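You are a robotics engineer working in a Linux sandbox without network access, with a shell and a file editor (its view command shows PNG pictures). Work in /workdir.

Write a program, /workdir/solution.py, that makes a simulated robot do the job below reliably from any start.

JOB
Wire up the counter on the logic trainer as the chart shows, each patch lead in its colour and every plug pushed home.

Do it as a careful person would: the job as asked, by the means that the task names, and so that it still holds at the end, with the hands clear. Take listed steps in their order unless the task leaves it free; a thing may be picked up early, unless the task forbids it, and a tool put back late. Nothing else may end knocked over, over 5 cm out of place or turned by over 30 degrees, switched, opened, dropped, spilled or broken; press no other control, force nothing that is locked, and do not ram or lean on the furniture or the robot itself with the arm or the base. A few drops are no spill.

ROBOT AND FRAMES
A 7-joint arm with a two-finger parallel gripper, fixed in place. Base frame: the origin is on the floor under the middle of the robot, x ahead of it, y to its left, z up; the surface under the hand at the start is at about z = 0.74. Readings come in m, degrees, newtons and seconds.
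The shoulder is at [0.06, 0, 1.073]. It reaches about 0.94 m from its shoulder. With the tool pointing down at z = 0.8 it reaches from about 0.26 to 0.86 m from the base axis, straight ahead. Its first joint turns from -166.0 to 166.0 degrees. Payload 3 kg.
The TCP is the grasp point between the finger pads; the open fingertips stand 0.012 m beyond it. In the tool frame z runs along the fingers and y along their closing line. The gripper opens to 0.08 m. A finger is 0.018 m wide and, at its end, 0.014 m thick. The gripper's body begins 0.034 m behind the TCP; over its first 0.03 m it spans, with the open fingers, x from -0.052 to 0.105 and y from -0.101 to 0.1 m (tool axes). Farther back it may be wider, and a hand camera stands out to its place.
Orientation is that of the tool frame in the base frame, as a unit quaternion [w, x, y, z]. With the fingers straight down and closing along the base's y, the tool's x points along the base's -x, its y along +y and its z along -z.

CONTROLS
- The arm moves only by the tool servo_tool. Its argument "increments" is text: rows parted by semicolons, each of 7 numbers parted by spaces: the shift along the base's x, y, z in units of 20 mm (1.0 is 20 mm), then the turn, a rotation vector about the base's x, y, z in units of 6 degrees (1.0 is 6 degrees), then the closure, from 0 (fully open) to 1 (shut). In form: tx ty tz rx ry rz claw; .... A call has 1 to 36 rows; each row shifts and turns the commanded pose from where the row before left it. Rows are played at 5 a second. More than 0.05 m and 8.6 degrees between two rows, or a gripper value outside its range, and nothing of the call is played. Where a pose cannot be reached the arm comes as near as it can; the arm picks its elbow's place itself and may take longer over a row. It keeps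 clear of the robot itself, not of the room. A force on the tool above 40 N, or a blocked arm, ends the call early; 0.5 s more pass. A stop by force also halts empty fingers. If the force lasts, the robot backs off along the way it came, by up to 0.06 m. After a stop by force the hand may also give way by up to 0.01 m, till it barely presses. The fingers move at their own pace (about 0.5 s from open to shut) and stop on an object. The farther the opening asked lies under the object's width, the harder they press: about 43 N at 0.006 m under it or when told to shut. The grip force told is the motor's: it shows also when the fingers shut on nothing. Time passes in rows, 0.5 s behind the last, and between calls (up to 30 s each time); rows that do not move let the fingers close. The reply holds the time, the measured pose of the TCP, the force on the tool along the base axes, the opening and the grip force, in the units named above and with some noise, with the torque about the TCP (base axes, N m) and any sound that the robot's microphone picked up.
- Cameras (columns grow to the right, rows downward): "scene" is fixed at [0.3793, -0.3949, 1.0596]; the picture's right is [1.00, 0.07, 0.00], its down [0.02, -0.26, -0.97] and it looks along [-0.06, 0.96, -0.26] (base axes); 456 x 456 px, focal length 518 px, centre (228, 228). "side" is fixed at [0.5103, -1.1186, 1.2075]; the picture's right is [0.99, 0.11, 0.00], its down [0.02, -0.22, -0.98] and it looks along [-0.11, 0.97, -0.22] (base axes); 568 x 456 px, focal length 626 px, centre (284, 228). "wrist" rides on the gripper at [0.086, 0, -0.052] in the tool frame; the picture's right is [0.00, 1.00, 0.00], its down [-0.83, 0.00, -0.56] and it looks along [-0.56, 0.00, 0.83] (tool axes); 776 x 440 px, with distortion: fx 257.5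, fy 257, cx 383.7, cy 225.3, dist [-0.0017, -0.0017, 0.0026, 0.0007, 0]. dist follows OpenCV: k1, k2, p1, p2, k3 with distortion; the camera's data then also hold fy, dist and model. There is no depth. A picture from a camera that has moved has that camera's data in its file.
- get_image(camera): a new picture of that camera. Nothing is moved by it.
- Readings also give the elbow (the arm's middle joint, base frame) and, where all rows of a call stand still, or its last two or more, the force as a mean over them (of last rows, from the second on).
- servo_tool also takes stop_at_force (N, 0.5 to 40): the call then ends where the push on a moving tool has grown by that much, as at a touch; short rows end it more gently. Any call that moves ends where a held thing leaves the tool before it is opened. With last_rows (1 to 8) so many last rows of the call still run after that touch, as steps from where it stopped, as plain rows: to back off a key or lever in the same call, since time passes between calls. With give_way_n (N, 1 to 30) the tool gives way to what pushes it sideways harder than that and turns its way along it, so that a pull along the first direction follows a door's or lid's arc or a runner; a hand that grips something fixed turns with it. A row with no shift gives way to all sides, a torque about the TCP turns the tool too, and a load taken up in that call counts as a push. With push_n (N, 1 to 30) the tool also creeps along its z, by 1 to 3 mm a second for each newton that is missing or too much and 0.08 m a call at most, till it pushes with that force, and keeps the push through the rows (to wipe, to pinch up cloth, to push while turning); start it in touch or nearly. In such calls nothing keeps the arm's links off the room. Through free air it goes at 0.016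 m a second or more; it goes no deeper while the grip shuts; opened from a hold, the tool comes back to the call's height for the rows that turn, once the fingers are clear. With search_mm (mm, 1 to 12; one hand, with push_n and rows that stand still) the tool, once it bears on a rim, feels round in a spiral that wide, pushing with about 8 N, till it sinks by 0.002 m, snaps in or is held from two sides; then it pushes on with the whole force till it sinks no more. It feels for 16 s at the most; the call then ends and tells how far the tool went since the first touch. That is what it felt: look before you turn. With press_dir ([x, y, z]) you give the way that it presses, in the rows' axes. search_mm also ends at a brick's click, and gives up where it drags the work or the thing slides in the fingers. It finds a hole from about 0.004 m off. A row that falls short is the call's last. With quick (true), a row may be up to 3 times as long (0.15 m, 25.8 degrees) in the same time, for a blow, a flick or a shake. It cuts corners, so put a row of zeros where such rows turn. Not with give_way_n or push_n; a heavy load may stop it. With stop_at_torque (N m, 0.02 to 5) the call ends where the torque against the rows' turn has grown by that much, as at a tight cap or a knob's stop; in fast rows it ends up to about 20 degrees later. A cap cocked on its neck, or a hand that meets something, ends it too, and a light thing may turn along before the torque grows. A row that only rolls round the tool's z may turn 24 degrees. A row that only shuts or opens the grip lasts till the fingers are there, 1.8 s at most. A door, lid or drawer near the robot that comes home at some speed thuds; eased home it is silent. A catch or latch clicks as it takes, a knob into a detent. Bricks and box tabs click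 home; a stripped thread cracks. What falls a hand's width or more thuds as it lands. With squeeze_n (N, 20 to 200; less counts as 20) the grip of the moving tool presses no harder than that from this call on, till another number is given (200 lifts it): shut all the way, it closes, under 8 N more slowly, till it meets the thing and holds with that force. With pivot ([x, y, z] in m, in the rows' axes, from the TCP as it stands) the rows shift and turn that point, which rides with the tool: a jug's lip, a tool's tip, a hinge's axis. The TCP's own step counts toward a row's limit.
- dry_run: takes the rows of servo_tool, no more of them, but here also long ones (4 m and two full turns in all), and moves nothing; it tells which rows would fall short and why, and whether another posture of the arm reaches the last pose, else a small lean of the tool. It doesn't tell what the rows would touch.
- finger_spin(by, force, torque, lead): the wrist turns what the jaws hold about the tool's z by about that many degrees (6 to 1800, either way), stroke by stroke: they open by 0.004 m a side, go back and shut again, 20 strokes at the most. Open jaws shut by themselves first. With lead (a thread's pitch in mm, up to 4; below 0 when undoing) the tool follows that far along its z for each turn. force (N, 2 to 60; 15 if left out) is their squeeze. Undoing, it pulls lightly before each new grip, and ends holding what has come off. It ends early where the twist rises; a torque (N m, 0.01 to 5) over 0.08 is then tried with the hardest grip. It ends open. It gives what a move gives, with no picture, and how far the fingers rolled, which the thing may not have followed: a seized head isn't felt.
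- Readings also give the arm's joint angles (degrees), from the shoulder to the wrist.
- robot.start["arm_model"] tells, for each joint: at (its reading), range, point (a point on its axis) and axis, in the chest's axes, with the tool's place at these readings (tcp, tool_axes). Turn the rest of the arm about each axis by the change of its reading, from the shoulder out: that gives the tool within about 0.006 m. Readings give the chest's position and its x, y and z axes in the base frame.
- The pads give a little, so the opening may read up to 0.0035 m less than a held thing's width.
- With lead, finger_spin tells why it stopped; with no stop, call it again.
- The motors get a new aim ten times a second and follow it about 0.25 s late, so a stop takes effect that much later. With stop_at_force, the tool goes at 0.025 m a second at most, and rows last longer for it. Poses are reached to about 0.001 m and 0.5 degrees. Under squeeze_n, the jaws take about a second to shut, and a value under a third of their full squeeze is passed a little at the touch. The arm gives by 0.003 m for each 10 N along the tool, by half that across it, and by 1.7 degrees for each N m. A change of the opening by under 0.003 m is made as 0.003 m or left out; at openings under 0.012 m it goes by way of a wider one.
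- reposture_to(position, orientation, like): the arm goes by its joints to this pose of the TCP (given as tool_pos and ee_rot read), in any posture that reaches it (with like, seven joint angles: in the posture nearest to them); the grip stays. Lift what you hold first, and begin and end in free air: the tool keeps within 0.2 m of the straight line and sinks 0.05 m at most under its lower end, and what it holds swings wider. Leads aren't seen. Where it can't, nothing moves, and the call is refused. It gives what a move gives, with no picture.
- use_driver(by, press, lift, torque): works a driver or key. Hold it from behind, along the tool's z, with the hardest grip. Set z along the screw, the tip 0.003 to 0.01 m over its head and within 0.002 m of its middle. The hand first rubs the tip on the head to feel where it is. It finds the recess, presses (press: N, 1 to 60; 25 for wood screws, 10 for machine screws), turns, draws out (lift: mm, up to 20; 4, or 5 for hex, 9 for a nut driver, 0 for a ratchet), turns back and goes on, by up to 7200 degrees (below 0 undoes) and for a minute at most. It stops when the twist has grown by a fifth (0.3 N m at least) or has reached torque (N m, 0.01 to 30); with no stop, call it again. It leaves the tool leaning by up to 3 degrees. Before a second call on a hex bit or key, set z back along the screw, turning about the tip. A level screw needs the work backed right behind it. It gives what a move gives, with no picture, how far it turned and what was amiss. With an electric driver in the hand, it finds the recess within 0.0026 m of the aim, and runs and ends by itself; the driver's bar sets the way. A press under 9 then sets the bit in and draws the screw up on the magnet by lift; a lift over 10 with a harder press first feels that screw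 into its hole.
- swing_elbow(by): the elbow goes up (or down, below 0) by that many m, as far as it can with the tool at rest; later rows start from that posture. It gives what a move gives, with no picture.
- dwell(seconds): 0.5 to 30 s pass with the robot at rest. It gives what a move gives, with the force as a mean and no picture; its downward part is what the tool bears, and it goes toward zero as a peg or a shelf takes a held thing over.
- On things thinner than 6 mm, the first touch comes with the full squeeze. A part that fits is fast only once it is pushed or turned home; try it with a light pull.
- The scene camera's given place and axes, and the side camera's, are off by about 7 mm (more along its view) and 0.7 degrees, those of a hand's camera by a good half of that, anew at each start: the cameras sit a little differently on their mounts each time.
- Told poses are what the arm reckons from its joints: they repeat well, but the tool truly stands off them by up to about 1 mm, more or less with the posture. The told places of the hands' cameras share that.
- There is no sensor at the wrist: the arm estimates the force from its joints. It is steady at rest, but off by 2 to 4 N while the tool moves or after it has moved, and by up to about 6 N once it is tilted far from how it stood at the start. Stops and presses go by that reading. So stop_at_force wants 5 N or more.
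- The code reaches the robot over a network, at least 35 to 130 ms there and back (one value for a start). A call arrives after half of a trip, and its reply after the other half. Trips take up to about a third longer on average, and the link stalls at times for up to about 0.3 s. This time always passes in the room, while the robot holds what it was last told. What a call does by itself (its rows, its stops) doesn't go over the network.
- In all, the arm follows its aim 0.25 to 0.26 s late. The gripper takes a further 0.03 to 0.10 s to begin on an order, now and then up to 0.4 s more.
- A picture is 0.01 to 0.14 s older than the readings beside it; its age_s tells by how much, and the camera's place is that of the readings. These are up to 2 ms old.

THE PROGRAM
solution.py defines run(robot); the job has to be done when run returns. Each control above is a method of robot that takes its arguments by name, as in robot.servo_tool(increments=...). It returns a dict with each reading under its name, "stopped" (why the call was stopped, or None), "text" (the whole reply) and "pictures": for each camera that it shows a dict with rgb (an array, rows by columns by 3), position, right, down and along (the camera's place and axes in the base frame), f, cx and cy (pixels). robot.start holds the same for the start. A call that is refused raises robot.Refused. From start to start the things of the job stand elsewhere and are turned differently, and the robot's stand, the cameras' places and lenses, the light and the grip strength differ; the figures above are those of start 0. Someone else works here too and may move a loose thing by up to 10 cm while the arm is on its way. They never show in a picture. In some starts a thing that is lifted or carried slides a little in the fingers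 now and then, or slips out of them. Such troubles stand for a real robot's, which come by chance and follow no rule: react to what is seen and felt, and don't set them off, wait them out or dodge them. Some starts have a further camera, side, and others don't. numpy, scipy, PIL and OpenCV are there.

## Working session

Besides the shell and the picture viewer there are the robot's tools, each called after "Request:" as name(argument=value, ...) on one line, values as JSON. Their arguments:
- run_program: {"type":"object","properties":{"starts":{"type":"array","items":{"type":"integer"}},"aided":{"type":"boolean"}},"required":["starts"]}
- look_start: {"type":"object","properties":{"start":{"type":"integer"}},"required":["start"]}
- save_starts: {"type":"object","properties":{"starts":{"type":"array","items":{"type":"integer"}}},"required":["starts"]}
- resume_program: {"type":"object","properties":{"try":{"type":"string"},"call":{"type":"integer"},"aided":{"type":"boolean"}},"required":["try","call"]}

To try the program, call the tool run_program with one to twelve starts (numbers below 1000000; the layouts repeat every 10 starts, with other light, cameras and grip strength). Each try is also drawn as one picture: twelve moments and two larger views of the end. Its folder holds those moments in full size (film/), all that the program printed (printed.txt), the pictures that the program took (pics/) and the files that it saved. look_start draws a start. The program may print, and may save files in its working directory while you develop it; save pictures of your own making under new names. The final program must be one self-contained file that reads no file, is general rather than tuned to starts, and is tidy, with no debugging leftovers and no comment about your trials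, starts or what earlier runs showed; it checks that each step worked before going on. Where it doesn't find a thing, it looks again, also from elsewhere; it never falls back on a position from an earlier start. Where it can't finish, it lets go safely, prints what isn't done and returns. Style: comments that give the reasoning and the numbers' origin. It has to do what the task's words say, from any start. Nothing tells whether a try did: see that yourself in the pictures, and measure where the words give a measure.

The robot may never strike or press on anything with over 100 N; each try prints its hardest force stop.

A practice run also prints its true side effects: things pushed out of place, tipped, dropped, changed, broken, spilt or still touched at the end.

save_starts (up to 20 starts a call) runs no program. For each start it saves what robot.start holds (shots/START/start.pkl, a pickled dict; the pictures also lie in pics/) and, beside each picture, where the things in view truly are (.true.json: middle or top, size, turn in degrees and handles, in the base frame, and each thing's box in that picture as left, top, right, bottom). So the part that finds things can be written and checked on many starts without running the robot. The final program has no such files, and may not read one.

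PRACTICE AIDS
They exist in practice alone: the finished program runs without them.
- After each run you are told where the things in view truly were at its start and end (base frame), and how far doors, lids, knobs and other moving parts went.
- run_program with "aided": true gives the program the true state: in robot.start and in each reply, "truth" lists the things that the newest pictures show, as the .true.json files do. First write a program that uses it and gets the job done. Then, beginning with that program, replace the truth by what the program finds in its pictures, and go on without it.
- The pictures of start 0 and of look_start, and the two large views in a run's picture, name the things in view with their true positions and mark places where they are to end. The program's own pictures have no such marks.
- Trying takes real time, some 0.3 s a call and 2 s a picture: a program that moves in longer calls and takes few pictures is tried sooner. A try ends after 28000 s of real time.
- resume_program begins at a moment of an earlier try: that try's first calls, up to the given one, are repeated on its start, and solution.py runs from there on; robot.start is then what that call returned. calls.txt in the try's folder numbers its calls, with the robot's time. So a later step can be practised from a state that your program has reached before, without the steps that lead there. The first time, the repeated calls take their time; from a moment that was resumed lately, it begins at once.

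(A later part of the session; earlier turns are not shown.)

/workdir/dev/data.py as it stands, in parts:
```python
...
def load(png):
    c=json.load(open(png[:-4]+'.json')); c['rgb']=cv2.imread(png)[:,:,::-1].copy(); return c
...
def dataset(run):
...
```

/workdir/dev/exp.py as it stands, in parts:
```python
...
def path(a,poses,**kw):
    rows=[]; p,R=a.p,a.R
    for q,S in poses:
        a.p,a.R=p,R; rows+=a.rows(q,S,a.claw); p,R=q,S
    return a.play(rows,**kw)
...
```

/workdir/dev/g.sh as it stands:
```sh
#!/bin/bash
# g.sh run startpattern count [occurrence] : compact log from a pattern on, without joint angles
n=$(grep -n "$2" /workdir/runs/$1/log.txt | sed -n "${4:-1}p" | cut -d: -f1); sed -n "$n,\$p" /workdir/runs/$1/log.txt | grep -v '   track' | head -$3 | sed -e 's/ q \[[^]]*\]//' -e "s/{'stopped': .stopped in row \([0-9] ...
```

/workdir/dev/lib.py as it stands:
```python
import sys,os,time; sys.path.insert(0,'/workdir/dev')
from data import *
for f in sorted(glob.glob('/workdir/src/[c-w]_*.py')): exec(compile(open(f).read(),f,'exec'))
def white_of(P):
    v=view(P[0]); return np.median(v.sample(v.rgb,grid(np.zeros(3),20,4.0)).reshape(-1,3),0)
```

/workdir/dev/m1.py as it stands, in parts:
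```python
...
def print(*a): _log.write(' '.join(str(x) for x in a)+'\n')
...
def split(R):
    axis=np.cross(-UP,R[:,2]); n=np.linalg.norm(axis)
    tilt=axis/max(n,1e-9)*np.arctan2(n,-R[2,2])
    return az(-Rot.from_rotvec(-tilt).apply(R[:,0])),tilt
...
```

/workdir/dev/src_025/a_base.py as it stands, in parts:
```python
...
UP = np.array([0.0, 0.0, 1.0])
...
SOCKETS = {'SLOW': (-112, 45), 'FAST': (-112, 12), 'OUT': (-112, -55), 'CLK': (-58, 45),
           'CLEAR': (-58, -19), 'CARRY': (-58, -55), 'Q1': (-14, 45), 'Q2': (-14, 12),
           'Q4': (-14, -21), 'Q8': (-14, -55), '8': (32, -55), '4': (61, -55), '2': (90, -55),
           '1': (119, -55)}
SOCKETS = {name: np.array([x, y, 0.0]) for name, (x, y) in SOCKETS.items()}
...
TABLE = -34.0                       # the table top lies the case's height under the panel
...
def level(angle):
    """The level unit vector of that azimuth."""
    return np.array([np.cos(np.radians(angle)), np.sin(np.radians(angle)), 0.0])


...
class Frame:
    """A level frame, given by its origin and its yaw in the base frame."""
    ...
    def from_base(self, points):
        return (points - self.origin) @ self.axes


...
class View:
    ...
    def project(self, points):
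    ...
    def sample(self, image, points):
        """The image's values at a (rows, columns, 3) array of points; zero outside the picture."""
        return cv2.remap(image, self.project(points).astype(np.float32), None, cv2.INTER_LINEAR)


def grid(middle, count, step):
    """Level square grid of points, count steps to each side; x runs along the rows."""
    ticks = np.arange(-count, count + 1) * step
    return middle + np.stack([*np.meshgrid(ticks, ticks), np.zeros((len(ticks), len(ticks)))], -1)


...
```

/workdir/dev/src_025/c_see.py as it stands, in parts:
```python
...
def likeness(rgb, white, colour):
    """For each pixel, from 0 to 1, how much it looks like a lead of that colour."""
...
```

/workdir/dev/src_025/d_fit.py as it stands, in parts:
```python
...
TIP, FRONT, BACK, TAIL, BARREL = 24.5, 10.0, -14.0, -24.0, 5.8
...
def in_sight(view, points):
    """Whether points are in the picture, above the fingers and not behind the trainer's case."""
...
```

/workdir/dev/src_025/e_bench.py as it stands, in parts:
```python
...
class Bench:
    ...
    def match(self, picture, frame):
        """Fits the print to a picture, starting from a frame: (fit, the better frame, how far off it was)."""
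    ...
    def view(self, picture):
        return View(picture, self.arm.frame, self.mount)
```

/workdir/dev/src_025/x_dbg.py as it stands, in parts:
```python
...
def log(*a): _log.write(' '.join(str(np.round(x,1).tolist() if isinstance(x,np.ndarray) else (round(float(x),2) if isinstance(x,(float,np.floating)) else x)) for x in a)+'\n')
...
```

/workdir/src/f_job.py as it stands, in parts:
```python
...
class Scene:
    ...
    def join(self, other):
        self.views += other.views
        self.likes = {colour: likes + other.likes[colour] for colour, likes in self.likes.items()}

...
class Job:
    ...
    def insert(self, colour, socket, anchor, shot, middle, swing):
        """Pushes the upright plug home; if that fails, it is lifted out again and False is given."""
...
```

```bash
cd /workdir; grep -nE '^## (=====|TROUBLE|trainer|lost|hooked|caught|pinch|unplug|pulled|EMPTY|END)' runs/025_start73/log.txt | tail -32 | cut -c1-150; n=$(grep -n '## ===== black OUT' runs/025_start73/log.txt | tail -1 | cut -d: -f1); dev/g.sh 025_start73 '## ===== black OUT' 70 $(grep -c '## ===== black OUT' runs/025_start73/log.txt) | tail -48
```

```text
600:## unplug press_again 8 30 [30.8, -53.6, 27.2]
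607:## hooked [33.0, -59.1, 45.8] [0.8, -0.0, -2.6]
608:## hooked not seen
617:## unplug press_again 8 -15 [32.1, -54.1, 27.5]
625:## ===== blue Q8 3
679:## ===== black aside 0
703:## ===== red Q1 0
760:## ===== red 1 1
772:## TROUBLE red something lies under the fingers
801:## TROUBLE red 1 the plug did not meet the wall
810:## ===== red 1 2
868:## ===== yellow Q2 0
931:## ===== yellow 2 1
984:## ===== white CLK 0
1041:## ===== white SLOW 1
1094:## ===== black CLEAR 0
1152:## ===== black OUT 1
1176:## TROUBLE black OUT the barrel has slipped from the fingers
1179:## ===== black OUT 2
1230:## hooked [-112.5, -61.0, 47.3] [-1.7, -0.8, -4.8]
1231:## hooked not seen
1237:## trainer slid [0.8, -1.1, 0.0] 0.6 0.74
1239:## unplug press_again OUT -110 [-111.5, -54.1, 28.8]
1251:## EMPTY CLEAR
1252:## ===== black CLEAR 3
1267:## TROUBLE black no loose plug is found
1283:## TROUBLE black no loose plug is found
1289:## unplug pull OUT -110 [-109.9, -55.0, 28.6]
1292:## pulled [0.3, -0.0, 17.3] [1.0, -0.6, -2.5] pop
1309:## ===== black CLEAR 4
1370:## ===== black OUT 5
1438:## END 12
## before c [10.5, -0.6, 9.2] tilt 85 | [([-86, -122, 61], 88, 5), ([-58, -19, 12], 0, 90)]
  1191 [-86.9, -120.5, 1.2] 90 23 F [0.7, -0.0, -1.9] w 10.8  
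  1192 [-86.0, -90.8, 28.5] 90 1 F [0.1, -5.5, -4.6] w 10.8  
  1193 [-86.1, -90.9, 28.2] 90 1 F [0.2, -6.7, -3.1] w 10.6 {'squeeze_n': 200} 
  1194 [-86.9, -93.0, 18.1] 90 1 F [0.3, -0.6, -0.1] w 10.6  
  1195 [-87.6, -84.7, 18.6] 90 0 F [1.8, 0.7, 0.0] w 10.6 {'stop_at_force': 8} STOP23, as far along as the tool got", 'stopped in row 23': "the force 
  1196 [-87.4, -104.8, 78.9] 90 0 F [0.5, 0.8, 0.1] w 10.6  
   flat True [-5.8, -1.2, 23.6] side 90
## upright c [-3.5, -1.1, 21.2] tilt 1 | [([-87, -109, 58], 76, 89), ([-58, -18, 12], 3, 89)]
   swing 0.05
  1198 [-63.4, -32.4, 212.4] -110 0 F [0.7, -1.5, -0.3] w 10.6  
  1199 [-116.0, -59.1, 62.0] -110 0 F [1.4, -1.8, -2.5] w 10.6  
## hover c [-4.7, -0.8, 21.5] tilt 1 | [([-115, -55, 41], -123, 89), ([-59, -19, 12], 0, 90)]
  1201 [-117.3, -66.4, 65.1] -110 0 F [0.2, 1.5, -1.5] w 10.6  
  1202 [-117.0, -65.7, 47.5] -110 0 F [1.9, 0.1, -0.4] w 10.6 {'stop_at_force': 7} STOP14, as far along as the tool got", 'stopped in row 14': "the fo
  1203 [-117.2, -66.7, 55.7] -110 0 F [0.4, 1.4, -1.5] w 10.6  
   touch [-5.1, -1.1, 23.0] side -110 ring None
  1205 [-113.8, -59.1, 59.0] -110 0 F [0.6, -0.5, 0.1] w 10.6  
  1206 [-114.3, -58.7, 39.0] -110 0 F [3.0, -0.4, 2.4] w 10.6 {'stop_at_force': 7} 
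   felt (0, 0) depth 8.5 hand [-0.8, -0.2, 8.5]
  1207 [-114.1, -58.3, 36.2] -110 0 F [1.0, -0.8, 9.5] w 10.6 {'push_n': 12, 'give_way_n': 2} 
   pushed 12 0  depth 11.3 F [0.3, -1.2, -9.5]
  1208 [-114.1, -58.3, 34.2] -110 1 F [2.7, -0.3, 23.1] w 10.6 {'push_n': 24, 'give_way_n': 3} 
   pushed 24 0  depth 13.3 F [-0.9, -2.7, -23.1]
  1209 [-113.8, -58.2, 33.7] -110 1 F [2.2, -0.8, 28.7] w 10.6 {'push_n': 29, 'give_way_n': 3} 
   pushed 29 0  depth 13.8 F [-0.5, -2.3, -28.7]
  1210 [-113.6, -58.2, 33.4] -110 1 F [3.9, -4.3, 37.0] w 10.6  
  1211 [-113.3, -58.6, 33.5] -110 1 F [-0.7, 5.1, 7.6] w 10.8  
  1212 [-113.8, -60.6, 33.7] -110 1 F [-1.0, 7.8, 7.3] w 10.8  
  1213 [-114.1, -58.8, 32.9] -110 1 F [3.1, 1.7, 28.1] w 10.8 {'push_n': 29, 'give_way_n': 3} 
   pushed 29 3.5  depth 14.6 F [-3.1, -2.1, -28.1]
  1214 [-114.2, -59.2, 26.9] -110 1 F [2.6, 1.4, 24.5] w 10.8  {'heard': 'snap'}
  1215 [-114.4, -59.8, 22.5] -110 1 F [0.7, 0.8, 20.2] w 11.0 {'push_n': 29, 'give_way_n': 3} 
   pushed on depth 25.0 F [-1.3, -0.4, -20.2]
## in snap c [-6.4, -0.6, 8.9] tilt 3 | [([-112, -54, 14], -154, 88), ([-59, -19, 12], 0, 90)]
  1217 [-113.9, -59.9, 23.1] -110 1 F [-2.3, 4.8, 6.5] w 11.0  
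  1218 [-113.8, -60.3, 23.1] -110 1 F [-4.1, 6.6, 1.5] w 11.0  
   sprang 0.61 [-4.1, 6.6, 1.5]
  1219 [-113.8, -60.7, 22.8] -110 1 F [1.3, -0.6, -1.5] w 17.7  
  1220 [-113.3, -63.9, 149.0] -110 0 F [0.9, -0.4, -2.1] w 17.9 {'stop_at_force': 9} 
## up c [-8.7, 2.8, 134.3] tilt 1 | [([-113, -55, 15], -156, 89), ([-59, -19, 12], 0, 90)]
  1222 repo 2314.6 [-109.9, -69.8, 149.8] -90 0 F [2.4, -0.5, -1.7] w 17.9  
  1224 [0.6, -30.3, 150.1] -90 0 F [0.2, -1.1, -2.5] w 17.9  
  1226 [109.3, -69.5, 150.4] -90 0 F [1.2, 0.7, -0.8] w 17.9  
  1228 repo 2320.6 [-108.8, -69.7, 150.1] -90 0 F [2.1, 0.3, -1.4] w 17.9  
  1230 [-1.8, -29.6, 150.2] -90 0 F [1.8, 1.6, 0.4] w 17.9  
  1232 [111.1, -70.5, 149.5] -90 0 F [0.6, 1.2, -1.5] w 17.9  
## END 12
```

```bash
cd /workdir; dev/g.sh 025_start75 '## ===== yellow Q2 0' 62 | tail -32;  grep -nE '^## (in|up) ' runs/025_start75/log.txt | cut -c1-170; python3 - <<'E'
import pickle,numpy as np
P=pickle.load(open('/workdir/runs/025_start75/pics.pkl','rb'))
last=None
for p in P:
    z=[(round(t['centre'][2],4)) for t in p['truth'] if t['name'].startswith('yellow') and abs(t['centre'][0]-0.243)<0.008 and abs(t['centre'][1]-0.627)<0.008]
    if z and z!=last: print(p['n'],p['tag'],z); last=z
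E
```

```text
   swing -3.26
  569 [-12.6, 11.1, 58.1] 0 0 F [-1.9, -0.2, 1.5] w 10.9  
## hover c [-5.5, -0.1, 19.6] tilt 0 | [([-180, -42, -25], -137, 18), ([-17, 11, 38], 0, 90)]
  571 [-5.6, 11.5, 61.0] 0 0 F [-2.6, -1.1, -1.5] w 10.9  
  572 [-5.7, 12.2, 44.8] 0 0 F [-0.6, 0.5, 0.9] w 10.9 {'stop_at_force': 7} STOP14, as far along as the tool got", 'stopped in row 14': "the force on 
  573 [-5.8, 11.7, 52.1] 0 0 F [-1.7, 1.0, -5.1] w 10.9  
   touch [-5.0, -0.5, 20.3] side 0 ring [-0.0, -0.1, 0.0]
  575 [-9.5, 11.7, 55.2] 0 0 F [-0.6, -0.1, -2.5] w 10.9  
  576 [-10.5, 11.7, 41.2] 0 0 F [-0.6, -1.1, 0.7] w 10.9 {'stop_at_force': 7} STOP13, as far along as the tool got", 'stopped in row 13': "the force o
   felt (0, 0) depth 3.6 hand [-1.5, -0.2, 3.6]
  577 [-10.7, 12.1, 35.3] 0 0 F [-1.0, -3.5, 10.8] w 10.9 {'push_n': 12, 'give_way_n': 2} 
   pushed 12 0  depth 9.5 F [-1.0, 3.5, -10.8]
  578 [-11.7, 12.4, 32.3] 0 1 F [0.1, -4.3, 23.6] w 10.9 {'push_n': 24, 'give_way_n': 3} 
   pushed 24 0  depth 12.5 F [-0.1, 4.1, -23.6]
  579 [-12.2, 12.1, 29.9] 0 1 F [-0.6, -3.8, 26.5] w 10.9 {'push_n': 29, 'give_way_n': 3} 
   pushed 29 0  depth 14.9 F [-0.9, 3.5, -26.5]
  580 [-12.4, 11.8, 27.1] 0 1 F [0.6, -4.7, 30.3] w 10.9  
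  581 [-12.2, 11.5, 27.2] 0 1 F [-4.9, 2.6, 7.5] w 10.9  
  582 [-10.7, 11.2, 27.4] 0 1 F [-8.4, 3.9, 5.2] w 10.9  
  583 [-11.6, 12.2, 26.8] 0 1 F [-1.8, -2.2, 28.1] w 10.9 {'push_n': 29, 'give_way_n': 3} 
   pushed 29 3.5  depth 18.0 F [-2.0, 2.0, -28.1]
  584 [-11.9, 11.8, 21.7] 0 1 F [-0.9, -1.7, 26.0] w 11.2  {'heard': 'snap'}
  585 [-11.9, 11.9, 21.6] 0 1 F [-0.2, -1.8, 29.6] w 11.2 {'push_n': 29, 'give_way_n': 3} 
   pushed on depth 23.2 F [-0.5, 1.6, -29.6]
## in snap c [-4.7, -0.7, 9.5] tilt 2 | [([-182, -44, -25], -123, 17), ([-15, 12, 12], -11, 88)]
  587 [-11.7, 11.5, 22.2] 0 0 F [-5.7, 6.2, 5.7] w 11.2  
  588 [-11.7, 11.5, 22.2] 0 0 F [-6.1, 5.0, 2.8] w 11.2  
   sprang 0.62 [-6.1, 5.0, 2.8]
  589 [-11.3, 11.2, 22.7] 0 0 F [0.7, -3.0, 1.0] w 16.3  
  590 [-8.3, 8.7, 146.9] 0 1 F [-1.4, 0.3, -3.0] w 18.0 {'stop_at_force': 9} 
## up c [-7.0, -4.8, 133.7] tilt 1 | [([-182, -45, -25], -123, 18), ([-15, 12, 13], -9, 89)]
## ===== yellow 2 1
75:## in snap c [-6.8, -0.2, 17.2] tilt 1 | [([-145, -114, -15], -154, 22), ([60, -55, 11], 0, 90)]
81:## up c [-4.3, -3.1, 139.1] tilt 0 | [([-145, -114, -15], -154, 22), ([60, -55, 11], 0, 90)]
128:## in snap c [-0.7, 0.2, 13.8] tilt 2 | [([-15, -21, 11], -130, 89), ([60, -56, 11], 0, 90)]
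134:## up c [0.5, 1.1, 138.9] tilt 2 | [([-14, -21, 11], -130, 89), ([60, -56, 11], 0, 90)]
190:## in snap c [-3.9, -0.8, 17.7] tilt 1 | [([-150, -87, -19], -16, 4), ([31, -55, 11], 0, 90)]
212:## up not seen
320:## in snap c [-2.3, -0.6, 15.7] tilt 1 | [([31, -55, 11], 0, 90), ([-48, -90, -25], 5, 18)]
326:## up not seen
475:## in snap c [2.0, -0.1, 20.3] tilt 1 | [([18, -102, -28], -42, 0), ([31, -56, 11], 0, 90)]
481:## up not seen
556:## in snap c [-4.6, 0.2, 17.3] tilt 2 | [([-15, 45, 11], -41, 89), ([-237, 2, -25], -177, 18)]
562:## up c [-5.9, -2.0, 138.0] tilt 1 | [([-14, 44, 11], -40, 89), ([-237, 2, -25], -177, 18)]
606:## in snap c [-3.5, 0.5, 8.4] tilt 1 | [([-15, 45, 11], 0, 90), ([118, -55, 11], 0, 90)]
612:## up c [-5.4, -0.8, 137.9] tilt 1 | [([-15, 45, 11], 0, 90), ([118, -55, 11], -34, 89)]
671:## in snap c [-4.7, -0.7, 9.5] tilt 2 | [([-182, -44, -25], -123, 17), ([-15, 12, 12], -11, 88)]
677:## up c [-7.0, -4.8, 133.7] tilt 1 | [([-182, -45, -25], -123, 18), ([-15, 12, 13], -9, 89)]
745:## in  c [-4.6, 0.6, 20.2] tilt 6 | [([93, -55, 25], -72, 84), ([-15, 11, 13], 0, 90)]
786:## in snap c [-6.3, -0.2, 20.4] tilt 2 | [([89, -54, 11], -74, 89), ([-15, 12, 13], 0, 90)]
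792:## up c [-6.7, -1.2, 137.3] tilt 0 | [([90, -55, 11], 0, 90), ([-15, 12, 13], 0, 90)]
861:## in  c [-12.1, 0.4, 17.8] tilt 29 | [([-220, -40, -25], -136, 18), ([-58, 47, 21], -3, 56)]
943:## in snap c [-6.4, -0.6, 20.1] tilt 1 | [([-59, 45, 11], 0, 90), ([-193, 34, -28], 95, 0)]
949:## up c [-6.5, -2.5, 135.4] tilt 1 | [([-58, 45, 11], 31, 89), ([-193, 34, -28], 95, 0)]
997:## in snap c [-3.3, 0.4, 20.1] tilt 1 | [([-60, 45, 11], 0, 90), ([-113, 45, 11], 0, 90)]
1003:## up c [-4.7, 4.8, 137.6] tilt 1 | [([-60, 45, 11], 0, 90), ([-113, 45, 11], 0, 90)]
1060:## in snap c [-3.6, 0.3, 13.4] tilt 9 | [([-59, -19, 11], 0, 90), ([-178, 37, -25], 13, 18)]
1066:## up c [-26.4, -1.0, 136.2] tilt 9 | [([-59, -19, 11], 0, 90), ([-176, 38, -25], 55, 18)]
1164:## in snap c [-0.9, 0.2, 15.2] tilt 1 | [([-179, -8, -28], -155, 0), ([-59, -20, 11], 0, 90)]
1186:## up c [-1.7, -2.0, 134.0] tilt 0 | [([-170, -7, -28], -158, 0), ([-59, -19, 11], 0, 90)]
1233:## in snap c [-2.3, 0.0, 20.6] tilt 1 | [([-113, -56, 11], 0, 90), ([-59, -19, 11], 0, 90)]
1255:## up c [-0.7, 3.7, 133.9] tilt 1 | [([-113, -56, 11], -7, 89), ([-59, -19, 11], 0, 90)]
1304:## in snap not seen
1349:## up not seen
570 ('yellow', 'hover') [0.812]
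574 ('yellow', 'touch') [0.807]
586 ('yellow', 'in') [0.786]
591 ('yellow', 'up') [0.787]
```

```bash
cd /workdir; cat dev/zoom.py | head -30; cat dev/sc.py; python3 - <<'E'
import pickle
for r,a,b in (('025_start73',1195,1240),('025_start75',565,600)):
    P=pickle.load(open(f'/workdir/runs/{r}/pics.pkl','rb'))
    print([(p['n'],p['tag'],p['cam']) for p in P if a<=p['n']<=b])
E
```

```text
import sys; sys.path.insert(0,'/workdir/dev')
from lib import *
# zoom.py cols SOCKET half run:n,n  : crops round a socket
cols,sock,half=int(sys.argv[1]),sys.argv[2],int(sys.argv[3]); tiles=[]
for a in sys.argv[4:]:
    run,ns=a.split(':'); P={p['n']:p for p in dataset('/workdir/runs/'+run)}
    for n in map(int,ns.split(',')):
        p=P[n]; v=view(p); im=np.clip(v.rgb[:,:,::-1]*1.4,0,255).astype(np.uint8)
        c=v.project(SOCKETS[sock]+8*UP); im=cv2.getRectSubPix(im,(2*half,2*half),(float(c[0]),float(c[1]))); im=cv2.resize(im,(400,400),interpolation=cv2.INTER_CUBIC)
        cv2.putText(im,f"{run[-2:]} {n} {p['tag']} {np.round(p['place']).astype(int).tolist()}",(3,14),0,.45,(0,255,255),1); tiles.append(im)
while len(tiles)%cols: tiles.append(tiles[0]*0)
cv2.imwrite('/workdir/view/out.png',np.vstack([np.hstack(tiles[i:i+cols]) for i in range(0,len(tiles),cols)]))
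import sys; sys.path.insert(0,'/workdir/dev')
from lib import *
# sc.py cols run:n,n  : scene pictures cropped round the trainer (wrist pictures scaled)
cols=int(sys.argv[1]); tiles=[]; W,H=520,400
for a in sys.argv[2:]:
    run,ns=a.split(':'); P={p['n']:p for p in dataset('/workdir/runs/'+run)}
    for n in map(int,ns.split(',')):
        p=P[n]; v=view(p); im=v.rgb[:,:,::-1].copy()
        if p['cam']=='scene':
            c=v.project(np.array(eval(os.environ.get("C","[-40,-40,50.]")))); im=cv2.getRectSubPix(im,(W//2,H//2),(float(c[0]),float(c[1]))); im=cv2.resize(im,(W,H),interpolation=cv2.INTER_CUBIC)
        else: im=im[:H,384-W//2:384+W//2].copy()
        cv2.putText(im,f"{run[-2:]} {n} {p['tag']} {np.round(p['place']).astype(int).tolist()}",(3,14),0,.45,(0,255,255),1); tiles.append(im)
while len(tiles)%cols: tiles.append(tiles[0]*0)
cv2.imwrite('/workdir/view/out.png',np.vstack([np.hstack(tiles[i:i+cols]) for i in range(0,len(tiles),cols)]))
[(1197, ('black', 'upright'), 'wrist'), (1200, ('black', 'hover'), 'wrist'), (1204, ('black', 'touch'), 'wrist'), (1216, ('black', 'in'), 'wrist'), (1221, ('black', 'up'), 'scene'), (1223, ('', 'check'), 'wrist'), (1225, ('', 'check'), 'wrist'), (1227, ('', 'check'), 'wrist'), (1229, ('', 'check'), 'wrist'), (1231, ('', 'check'), 'wrist'), (1233, ('', 'check'), 'wrist')]
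[(568, ('yellow', 'upright'), 'wrist'), (570, ('yellow', 'hover'), 'wrist'), (574, ('yellow', 'touch'), 'wrist'), (586, ('yellow', 'in'), 'wrist'), (591, ('yellow', 'up'), 'scene'), (594, ('yellow', 'find'), 'wrist'), (596, ('yellow', 'find'), 'wrist'), (598, ('yellow', 'find'), 'wrist'), (600, ('yellow', 'near'), 'wrist')]
```

```bash
cd /workdir; python3 dev/zoom.py 3 OUT 60 025_start73:1200,1204,1216,1229,1231,1233; cp view/out.png view/a.png; python3 dev/zoom.py 3 Q2 60 025_start75:570,574,586; python3 -c "
import cv2,numpy as np
cv2.imwrite('/workdir/view/out.png',np.vstack([cv2.imread('/workdir/view/a.png'),cv2.imread('/workdir/view/out.png')]))"
```

```text
(no output)
```

View /workdir/view/out.png

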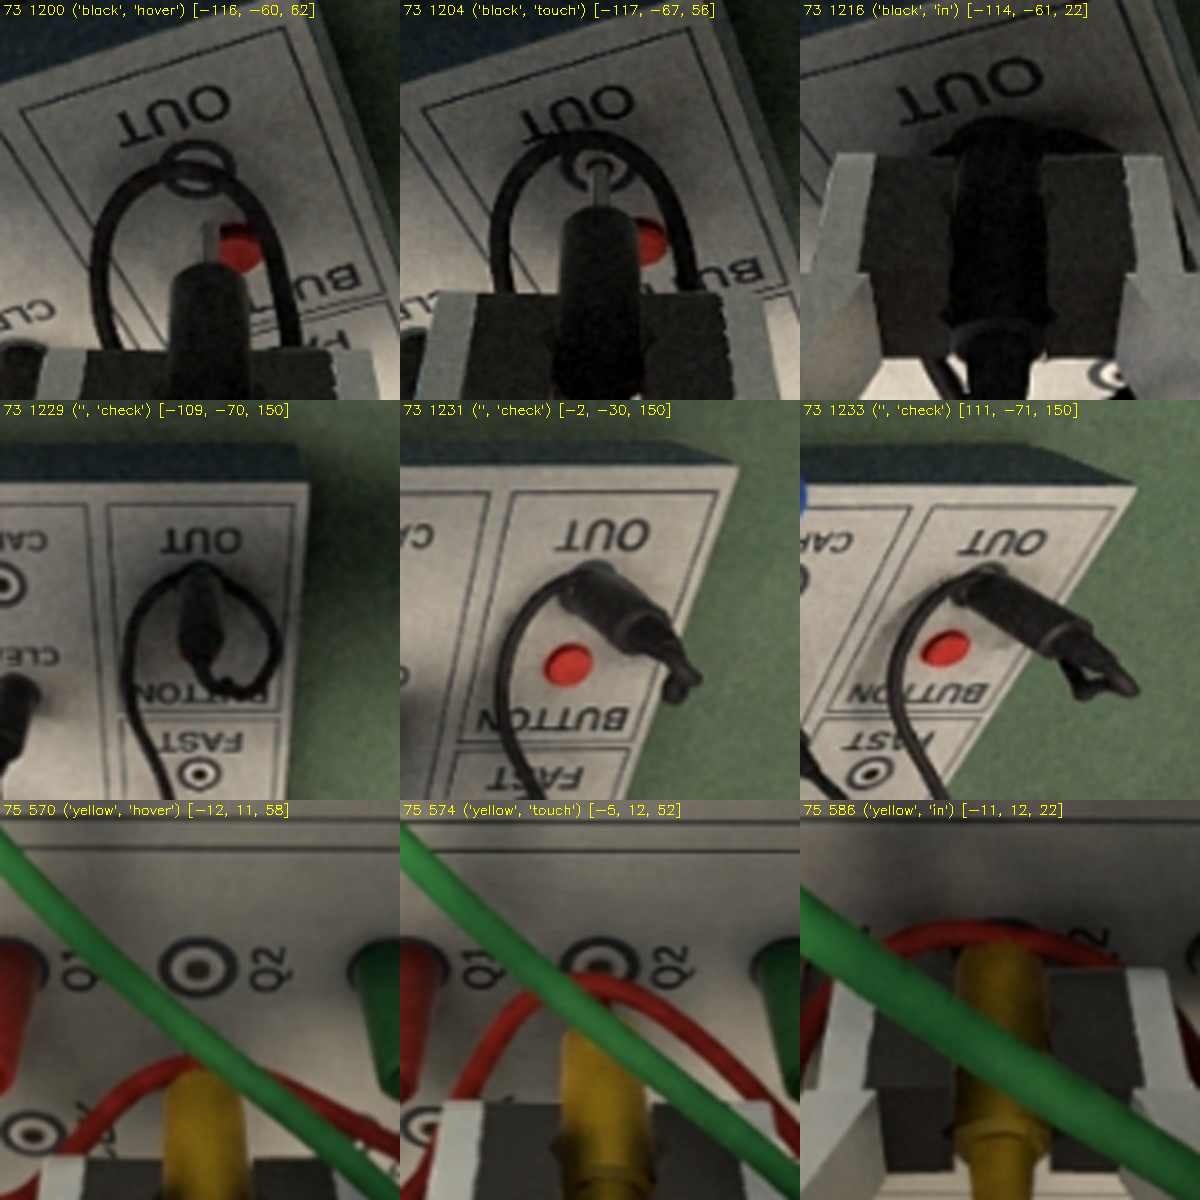

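```bash
cd /workdir; cat > dev/t50.py <<'E'
import re,glob,sys,pickle,numpy as np
for run in sorted(sum([glob.glob('/workdir/runs/%s_*'%a) for a in sys.argv[1].split(',')],[])):
    L=open(run+'/log.txt').read().split('\n'); out=[]; cur=[]; sock=None
    for i,l in enumerate(L):
        if l.startswith('## ====='): sock=l.split()[3]
        if l.startswith('   touch'): cur=[]; ring='' if 'None' not in l else '!'
        m=re.match(r'   pushed (\d+) (\S+) (\S*) depth (\S+)',l)
        if m: cur.append((m.group(1),m.group(2),m.group(3),float(m.group(4))))
        m=re.match(r'   pushed on depth (\S+)',l)
        if m: cur.append(('on',0,'',float(m.group(1))))
        if l.startswith('## in'): inl=l
        if l.startswith('   sprang') and cur:
            z=re.findall(r'\(\[(-?\d+), (-?\d+), (-?\d+)\]',inl)
            out.append(f"{sock}{ring}:{len([c for c in cur if c[0]!='on'])}{'s' if 'snap' in inl else 'X'}({cur[-1][3]:.0f},{float(l.split()[1]):.1f})")
    print(run[-2:],' '.join(out))
E
python3 dev/t50.py 021,024,025
```

```text
55 4:2s(14,-0.4) Q4:2s(15,0.3) 8:2s(14,-0.1) Q8:2s(14,0.0) Q1:2s(14,-0.2) 1:2s(14,-0.1) Q2:3s(15,-0.1) 2:3s(11,-0.0) CLK:3s(14,-0.3) SLOW:2s(14,-0.1) CLEAR:2s(15,-0.1) OUT:2s(14,0.1)
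56 4:1s(14,-0.2) Q4:2s(15,-0.1) 8:1s(14,0.1) Q8:3s(15,-0.2) Q1:3s(16,-0.1) 1:1s(14,-0.3) Q2!:2s(14,-0.3) 2:1X(3,0.7) CLK:2s(14,0.2) SLOW:3s(14,-0.3) CLEAR:2s(14,-0.2) OUT:2s(15,-0.2)
57 4:3s(14,0.1) Q4:4s(15,0.7) 8:2s(14,0.1) 8!:3s(16,0.2) Q8!:2s(14,-0.3) Q1:1s(14,0.3) 1:2s(16,0.0) Q2:3s(21,0.2) 2:2s(14,-0.0) CLK:2s(17,0.0) SLOW:3s(15,0.1) CLEAR:2s(14,0.1) OUT!:3s(16,0.3)
58 4:2s(14,-0.0) Q4:2s(14,0.0) 8:2s(14,-0.3) Q8:5X(15,0.7) Q2!:2s(14,-0.2) 2:3s(18,0.6) CLEAR:2s(14,0.0) 8:3s(13,0.4) Q8:2s(14,0.6)
59 4:3s(19,-0.1) Q4:2s(14,0.2) 8:2s(14,-0.2) Q8:2s(14,0.2) Q1:2s(14,0.1) 1:3s(16,0.2) Q2!:2s(14,0.0) 2:3s(17,0.1) CLK:1s(13,0.2) SLOW:3s(14,0.1) CLEAR:2s(14,-0.1) OUT:3s(18,0.0)
60 4:2s(14,-0.3) Q4:5s(18,-0.4) 8:2s(14,-0.1) Q8:2s(14,-0.2) Q1:3s(16,-0.6) 1!:2s(13,-0.2) Q2:2s(14,-0.2) 2:3s(14,-0.1) CLK:2s(14,-0.2) SLOW:2s(14,-0.2) CLEAR:2s(14,-0.1) OUT:2s(14,0.3)
61 4:2s(14,0.0) Q4:1s(13,0.5) 8:1s(14,0.2) Q8:3s(14,0.8) Q1:2s(14,-0.1) 1:2s(15,0.4) Q2:2s(14,0.0) 2:2s(14,0.0) CLK:2s(14,-0.1) SLOW:2s(14,-0.2) CLEAR:1s(14,0.4) OUT:2s(15,-0.2)
62 4:2s(14,0.2) Q4:2s(14,0.8) 8:2s(14,0.1) Q8:4s(18,0.8) Q1:2s(14,0.2) 1:3s(16,-0.3) Q2!:2s(14,0.1) 2:3X(26,1.6) Q2!:2s(14,-0.1) Q2!:2s(14,-0.1) CLK:2s(14,-0.0) SLOW:3s(16,0.2) CLEAR:2s(14,0.3) CLEAR:2s(15,0.1) OUT:2s(15,-0.2) Q2!:2s(14,0.4) Q2!:2s(14,-0.1) Q2!:2s(13,1.2) 2:2s(14,0.1)
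63 4:2s(14,0.1) Q4:4s(15,0.0) 8:1s(14,0.0) 8:1s(14,-0.2) Q8:2s(14,-0.2) Q1:2s(14,-0.0) Q1:2s(15,-0.1)
64 4:3s(14,0.2) Q4:2s(15,0.1) 8:1s(14,0.3) Q8:1s(14,0.0) Q1:2s(14,0.0) 1:2s(14,-0.0) Q2!:2s(14,-0.0) 2:2s(14,0.1) CLK:2s(15,0.2) SLOW:2s(14,-0.1)
65 4:2s(14,-0.1) 4:2s(15,0.3) Q4:2s(14,-0.3) 8:2s(15,0.0) 8:2s(15,0.5) CLK:2s(14,-0.2) CLK:2s(14,0.4)
66 4:1s(14,0.3) Q4:2s(14,0.2) 8:2s(15,-0.1) 8:2s(14,0.1) 8:2s(13,0.2) Q1:2s(14,-0.0) 1:1s(14,0.2) Q2!:2s(14,-0.1) 2:2s(15,0.1) CLK:2s(15,-0.0) SLOW:2s(14,-0.3) CLEAR:1s(14,-0.1) OUT:3s(17,-0.2) 8:2s(15,-0.1) Q8:2s(14,0.1)
67 4:2s(24,0.5) Q4:2s(15,0.1) 8:2s(15,0.5) 8:2s(15,0.1) 8:2s(14,0.3) Q8!:2s(16,-0.1) Q1:2s(15,0.6) 1:2s(14,0.4) Q2:1s(14,0.3) 2:2s(14,0.6) CLK:1s(14,0.5) SLOW:2s(15,0.3) CLEAR:2s(15,0.6) OUT:2s(14,0.3)
68 4:2s(14,-0.1) Q4:2s(14,-0.0) 8:2s(14,-0.2) Q8:2s(14,0.2) Q1:2s(14,0.1) 1:2s(15,-0.3) Q2!:3s(14,0.4) 2:2s(14,-0.1) CLK!:2s(14,-0.2) SLOW:2s(14,0.1) CLEAR:3s(14,0.1) OUT:1s(14,-0.2)
69 4:2s(14,0.4) Q4:2s(14,0.5) 8:2s(14,0.8) Q8:4s(16,0.4) Q1:2s(14,0.8) 1:2s(14,0.4) Q2!:2s(14,0.6) 2:3s(18,0.5) CLK:2s(15,0.4) SLOW:2s(15,0.6) CLEAR:3s(14,0.7) OUT:2s(14,0.3)
70 4:3s(19,0.0) Q4:2s(14,-0.0) 8:2s(15,0.0) 8:2s(21,0.2) Q8:2s(14,0.3) Q1:2s(14,0.1) 1:2s(14,-0.1) Q2!:2s(14,0.2) 2:2s(14,0.1) CLK:2s(14,0.2) SLOW:2s(15,0.2) CLEAR:2s(14,0.2) OUT:1s(14,0.5)
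71 4:2s(15,0.4) Q4:2s(15,0.4) 8:2s(16,0.4) Q8:3s(15,0.5) Q1:2s(14,0.2) Q1:2s(14,0.2) 1:2s(14,0.1) Q2!:3s(14,0.4) 2:2s(16,0.1) CLK:2s(14,0.3) SLOW:1s(14,0.0) CLEAR:2s(14,-0.1) OUT:2s(15,0.2)
72 4:2s(14,-0.3) Q4:2s(14,0.1) 8:1s(14,-0.1) Q8:4s(15,0.3) Q1:2s(14,-0.2) 1:2s(14,-0.3) Q2:2s(14,-0.2) 2:2s(14,-0.3) CLK!:2s(14,-0.2) SLOW:4s(14,-0.0) CLEAR:3s(14,-0.3) OUT:4s(14,0.1)
73 4:2s(16,-0.4) 4:1s(15,-0.0) 4:1s(14,-0.1) Q4!:2s(15,0.0) 8:2s(15,-0.0) 8:2s(15,-0.2) Q8!:2s(14,-0.2) Q1:2s(16,-0.2) 1:3s(20,0.0) Q2:2s(14,-0.3) 2:2s(15,-0.4) CLK:2s(15,-0.5) SLOW:2s(14,-0.2) CLEAR:2s(14,-0.0) OUT:2s(15,-0.2) CLEAR:1s(15,0.1) OUT!:4s(25,0.6)
74 4:2s(14,0.4) 4:2s(14,0.0) 4:3s(19,0.0) 8:2s(16,-0.3) Q8:2s(15,-0.2) Q1:2s(14,0.1) 1:2s(14,-0.1) Q2:2s(15,-0.1) 2:2s(15,0.0) CLK:2s(15,-0.1) SLOW:3s(19,-0.1) CLEAR:1s(14,0.1) OUT:1s(14,0.2) 4:2s(15,0.3) Q4!:3s(19,-0.1)
75 4:2s(14,0.2) Q4:2s(15,0.1) 8:2s(15,0.3) 8:1s(15,0.1) 8:2s(14,0.0) Q1:2s(15,0.5) 1:2s(24,0.5) Q2:4s(23,0.6) 2:2s(14,0.1) CLK:2s(14,0.2) SLOW!:2s(14,0.2) CLEAR:1s(21,0.2) CLEAR:2s(14,0.1) OUT:1s(14,0.2) Q8:1s(16,0.2)
```

```bash
cd /workdir; cat dev/lib.py; cat > dev/t51.py <<'E'
import sys; sys.path.insert(0,'/workdir/dev')
from lib import *
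out=[]
for run in sorted(sum([glob.glob('/workdir/runs/%s_*'%a) for a in '020,021,022,023,024,025'.split(',')],[])):
    try: D=dataset(run)
    except Exception as e: print(run,e); continue
    for i,p in enumerate(D):
        if p['tag'][1]=='in' and p['cam']=='wrist':
            name=min(SOCKETS,key=lambda s:np.linalg.norm(SOCKETS[s][:2]-p['place'][:2]))
            fr=Frame(*p['frame'])
            def z(q):
                zs=[t['centre'][2]*1000-774 for t in q['truth'] if t['name'].startswith(p['tag'][0]) and np.linalg.norm((fr.from_base(np.array(t['centre'])*1000)-SOCKETS[name])[:2])<8]
                return round(zs[0]) if zs else None
            up=z(D[i+1]) if i+1<len(D) and D[i+1]['tag'][1]=='up' else None
            out.append((run,p['n'],p['tag'][0],name,z(p),up,round(p['place'][2],1)))
pickle.dump(out,open('/workdir/dev/t51.pkl','wb'))
import collections
print(len(out),collections.Counter((o[4],o[5]) for o in out))
for o in out:
    if (o[4] or 0)>11 or (o[5] or 0)>11: print(o)
E
python3 dev/t51.py
```

```text
import sys,os,time; sys.path.insert(0,'/workdir/dev')
from data import *
for f in sorted(glob.glob('/workdir/src/[c-w]_*.py')): exec(compile(open(f).read(),f,'exec'))
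def white_of(P):
    v=view(P[0]); return np.median(v.sample(v.rgb,grid(np.zeros(3),20,4.0)).reshape(-1,3),0)
/workdir/runs/020_start49 list index out of range
/workdir/runs/022_start57 (13, 12)
/workdir/runs/023_start58 (13, 12)
332 Counter({(11, 11): 243, (None, None): 62, (11, None): 9, (25, None): 4, (11, 12): 4, (12, 12): 3, (12, 13): 2, (10, 11): 1, (13, 13): 1, (12, 14): 1, (13, 14): 1, (21, None): 1})
('/workdir/runs/020_start46', 288, 'red', 'Q1', 25, None, np.float64(45.8))
('/workdir/runs/020_start46', 426, 'yellow', 'Q2', 12, 12, np.float64(31.7))
('/workdir/runs/020_start54', 309, 'red', '1', 12, 12, np.float64(30.1))
('/workdir/runs/021_start56', 405, 'yellow', '2', 25, None, np.float64(42.8))
('/workdir/runs/021_start57', 114, 'green', 'Q4', 12, 13, np.float64(27.7))
('/workdir/runs/021_start59', 494, 'white', 'CLK', 12, 12, np.float64(31.2))
('/workdir/runs/021_start61', 103, 'green', 'Q4', 13, 13, np.float64(30.5))
('/workdir/runs/021_start61', 146, 'blue', '8', 11, 12, np.float64(31.7))
('/workdir/runs/021_start62', 106, 'green', 'Q4', 11, 12, np.float64(28.6))
('/workdir/runs/021_start62', 1369, 'yellow', 'Q2', 12, 14, np.float64(33.2))
('/workdir/runs/024_start71', 104, 'green', 'Q4', 11, 12, np.float64(29.6))
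('/workdir/runs/024_start71', 397, 'red', '1', 25, None, np.float64(41.8))
('/workdir/runs/024_start72', 120, 'green', 'Q4', 11, 12, np.float64(31.5))
('/workdir/runs/025_start73', 1216, 'black', 'OUT', 13, 14, np.float64(22.4))
('/workdir/runs/025_start75', 586, 'yellow', 'Q2', 12, 13, np.float64(21.7))
('/workdir/runs/025_start75', 643, 'yellow', '2', 25, None, np.float64(45.5))
('/workdir/runs/025_start75', 728, 'white', 'CLK', 21, None, np.float64(39.9))
```

```bash
cd /workdir; cat > dev/t52.py <<'E'
import sys; sys.path.insert(0,'/workdir/dev')
from lib import *
out=pickle.load(open('/workdir/dev/t51.pkl','rb'))
sel=[o for o in out if (o[5] or 0)>11 ][:12]+[o for o in out if o[5]==11 and '024_start6' in o[0]][::4][:8]
tiles=[]
for run,n,col,name,z,up,_ in sel:
    p=[p for p in dataset(run) if p['n']==n][0]; v=view(p); im=np.clip(v.rgb[:,:,::-1]*1.6,0,255).astype(np.uint8)
    c=v.project(SOCKETS[name]+14*UP); S=3; im=cv2.getRectSubPix(im,(90,110),(float(c[0]),float(c[1]))); im=cv2.resize(im,None,fx=S,fy=S,interpolation=cv2.INTER_CUBIC)
    for h in (1,25):
        for a in range(0,360,20):
            q=(v.project(SOCKETS[name]+h*UP+BARREL*level(a))-c+[44.5+.5,54.5+.5])*S-.5
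            if level(a)@(v.place-SOCKETS[name])>0: cv2.circle(im,(int(round(q[0])),int(round(q[1]))),1,(255,0,255),-1)
    cv2.putText(im,f"{run[-2:]} {n} {name} {z} {up}",(3,14),0,.45,(0,255,255),1); tiles.append(im)
cols=5
while len(tiles)%cols: tiles.append(tiles[0]*0)
cv2.imwrite('/workdir/view/out.png',np.vstack([np.hstack(tiles[i:i+cols]) for i in range(0,len(tiles),cols)]))
E
python3 dev/t52.py
```

```text
(no output)
```

View /workdir/view/out.png

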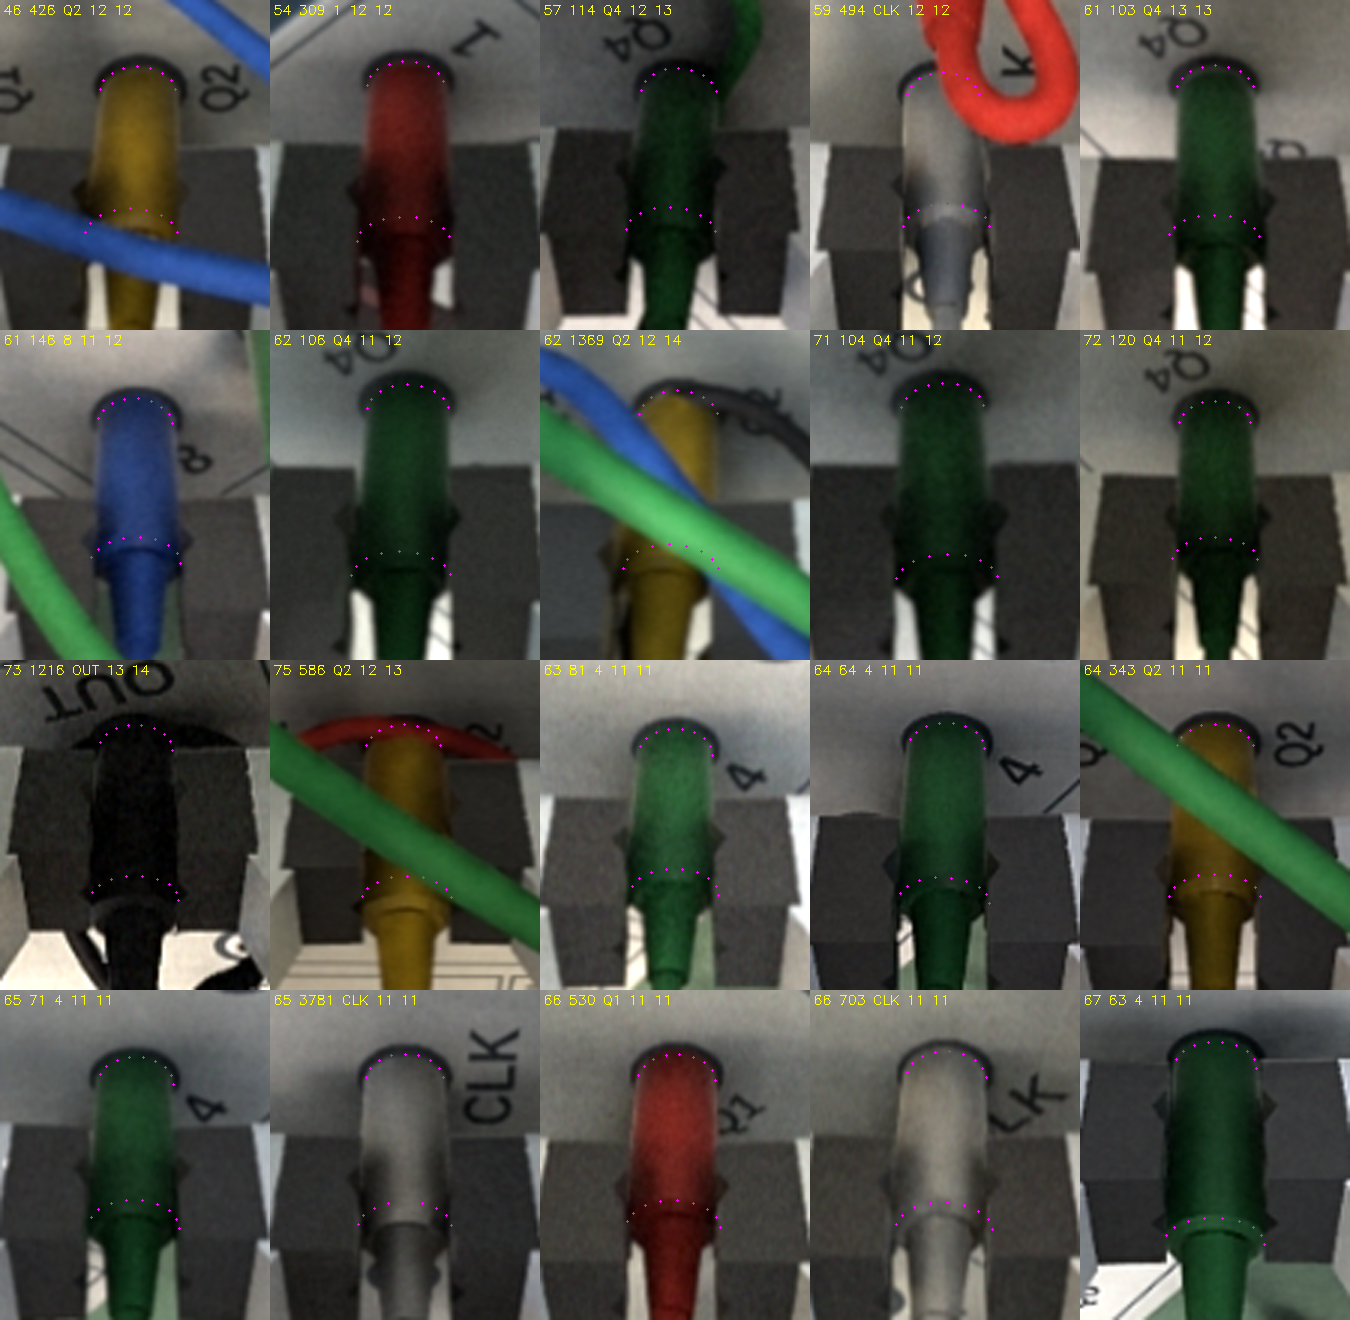

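```bash
cd /workdir; cat > dev/t53.py <<'E'
import sys; sys.path.insert(0,'/workdir/dev')
from lib import *
for run in sorted(sum([glob.glob('/workdir/runs/%s_*'%a) for a in '020,021,024,025'.split(',')],[])):
    try: D=dataset(run)
    except Exception as e: continue
    W=white_of(D); line=run[-2:]
    for col in ('green','blue'):
        ups=[p for p in D if p['tag']==(col,'upright') and p['cam']=='wrist']
        if not ups: continue
        p=ups[0]; v=view(p); like=likeness(v.rgb,W,col)
        pts=grid(np.array([-105,-160,TABLE+3.]),35,2.0)
        s=v.sample(like,pts)*in_sight(v,pts)
        fr=Frame(*p['frame']); tr=[np.round(fr.from_base(np.array(t['centre'])*1000)).astype(int).tolist() for t in p['truth'] if t['name'].startswith(col)]
        tr=[t for t in tr if t[2]<0]
        line+=f" | {col} x{p['place'][0]:.0f} seen {in_sight(v,pts).mean():.2f} area {4*s.sum():.0f} all {4*v.sample(like,pts).sum():.0f} {tr}"
    print(line)
E
python3 dev/t53.py
```

```text
46 | green x100 seen 0.76 area 485 all 500 [[-34, -186, -23]] | blue x100 seen 0.77 area 186 all 450 []
47 | green x99 seen 0.70 area 117 all 117 [[-23, -185, -25]] | blue x98 seen 0.73 area 805 all 805 []
48 | green x101 seen 0.69 area 813 all 918 [[-107, -188, -25]] | blue x101 seen 0.71 area 361 all 619 [[-97, -204, -28]]
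53 | green x100 seen 0.76 area 179 all 179 [[-26, -184, -25]] | blue x101 seen 0.74 area 0 all 0 []
54 | green x99 seen 0.70 area 508 all 740 [[-97, -198, -24]] | blue x99 seen 0.74 area 0 all 0 []
55 | green x101 seen 0.74 area 284 all 676 [[-80, -232, -25]] | blue x100 seen 0.75 area 200 all 256 []
56 | green x100 seen 0.80 area 678 all 706 [[-93, -202, -26]] | blue x99 seen 0.79 area 256 all 457 [[-85, -214, -26]]
57 | green x100 seen 0.88 area 262 all 262 [[-30, -185, -24]] | blue x100 seen 0.88 area 0 all 0 []
58 | green x102 seen 0.76 area 939 all 940 [[-68, -158, -24]] | blue x101 seen 0.75 area 559 all 561 []
59 | green x100 seen 0.83 area 854 all 854 [[-109, -188, -25]] | blue x100 seen 0.82 area 600 all 600 [[-116, -192, -26]]
60 | green x101 seen 0.80 area 152 all 152 [[-27, -183, -25]] | blue x101 seen 0.79 area 582 all 582 []
61 | green x101 seen 0.79 area 758 all 764 [[-100, -199, -25]] | blue x100 seen 0.80 area 263 all 263 []
62 | green x101 seen 0.66 area 500 all 844 [[-100, -195, -27]] | blue x100 seen 0.69 area 469 all 563 [[-104, -193, -26]]
63 | green x101 seen 0.78 area 926 all 1053 [[-117, -167, -23]] | blue x101 seen 0.79 area 0 all 0 [[67, -249, -127]]
64 | green x99 seen 0.68 area 733 all 811 [[-105, -189, -24]] | blue x99 seen 0.69 area 858 all 858 [[-118, -155, -24]]
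65 | green x100 seen 0.85 area 0 all 0 [[36, -274, -107]] | blue x100 seen 0.80 area 1165 all 1165 [[-133, -113, -18]]
66 | green x101 seen 0.76 area 770 all 782 [[-98, -196, -25]] | blue x100 seen 0.77 area 0 all 0 []
67 | green x100 seen 0.71 area 827 all 854 [[-110, -185, -24]] | blue x100 seen 0.71 area 0 all 0 []
68 | green x101 seen 0.72 area 642 all 766 [[-98, -194, -25]] | blue x101 seen 0.70 area 677 all 845 []
69 | green x101 seen 0.78 area 853 all 853 [[-111, -182, -25]] | blue x101 seen 0.78 area 627 all 627 [[-115, -182, -25]]
70 | green x100 seen 0.76 area 897 all 1054 [[-114, -178, -26]] | blue x100 seen 0.77 area 0 all 0 [[102, -248, -134]]
71 | green x100 seen 0.68 area 819 all 952 [[-111, -182, -25]] | blue x100 seen 0.69 area 401 all 527 []
72 | green x100 seen 0.79 area 877 all 877 [[-113, -179, -25]] | blue x100 seen 0.77 area 657 all 657 []
73 | green x101 seen 0.79 area 917 all 917 [[-116, -163, -24]] | blue x101 seen 0.76 area 674 all 674 [[-117, -184, -24]]
74 | green x100 seen 0.66 area 885 all 901 [[-113, -183, -25]] | blue x100 seen 0.64 area 670 all 670 []
75 | green x101 seen 0.72 area 0 all 0 [[64, -282, -93]] | blue x101 seen 0.77 area 941 all 941 [[-115, -151, -25]]
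```

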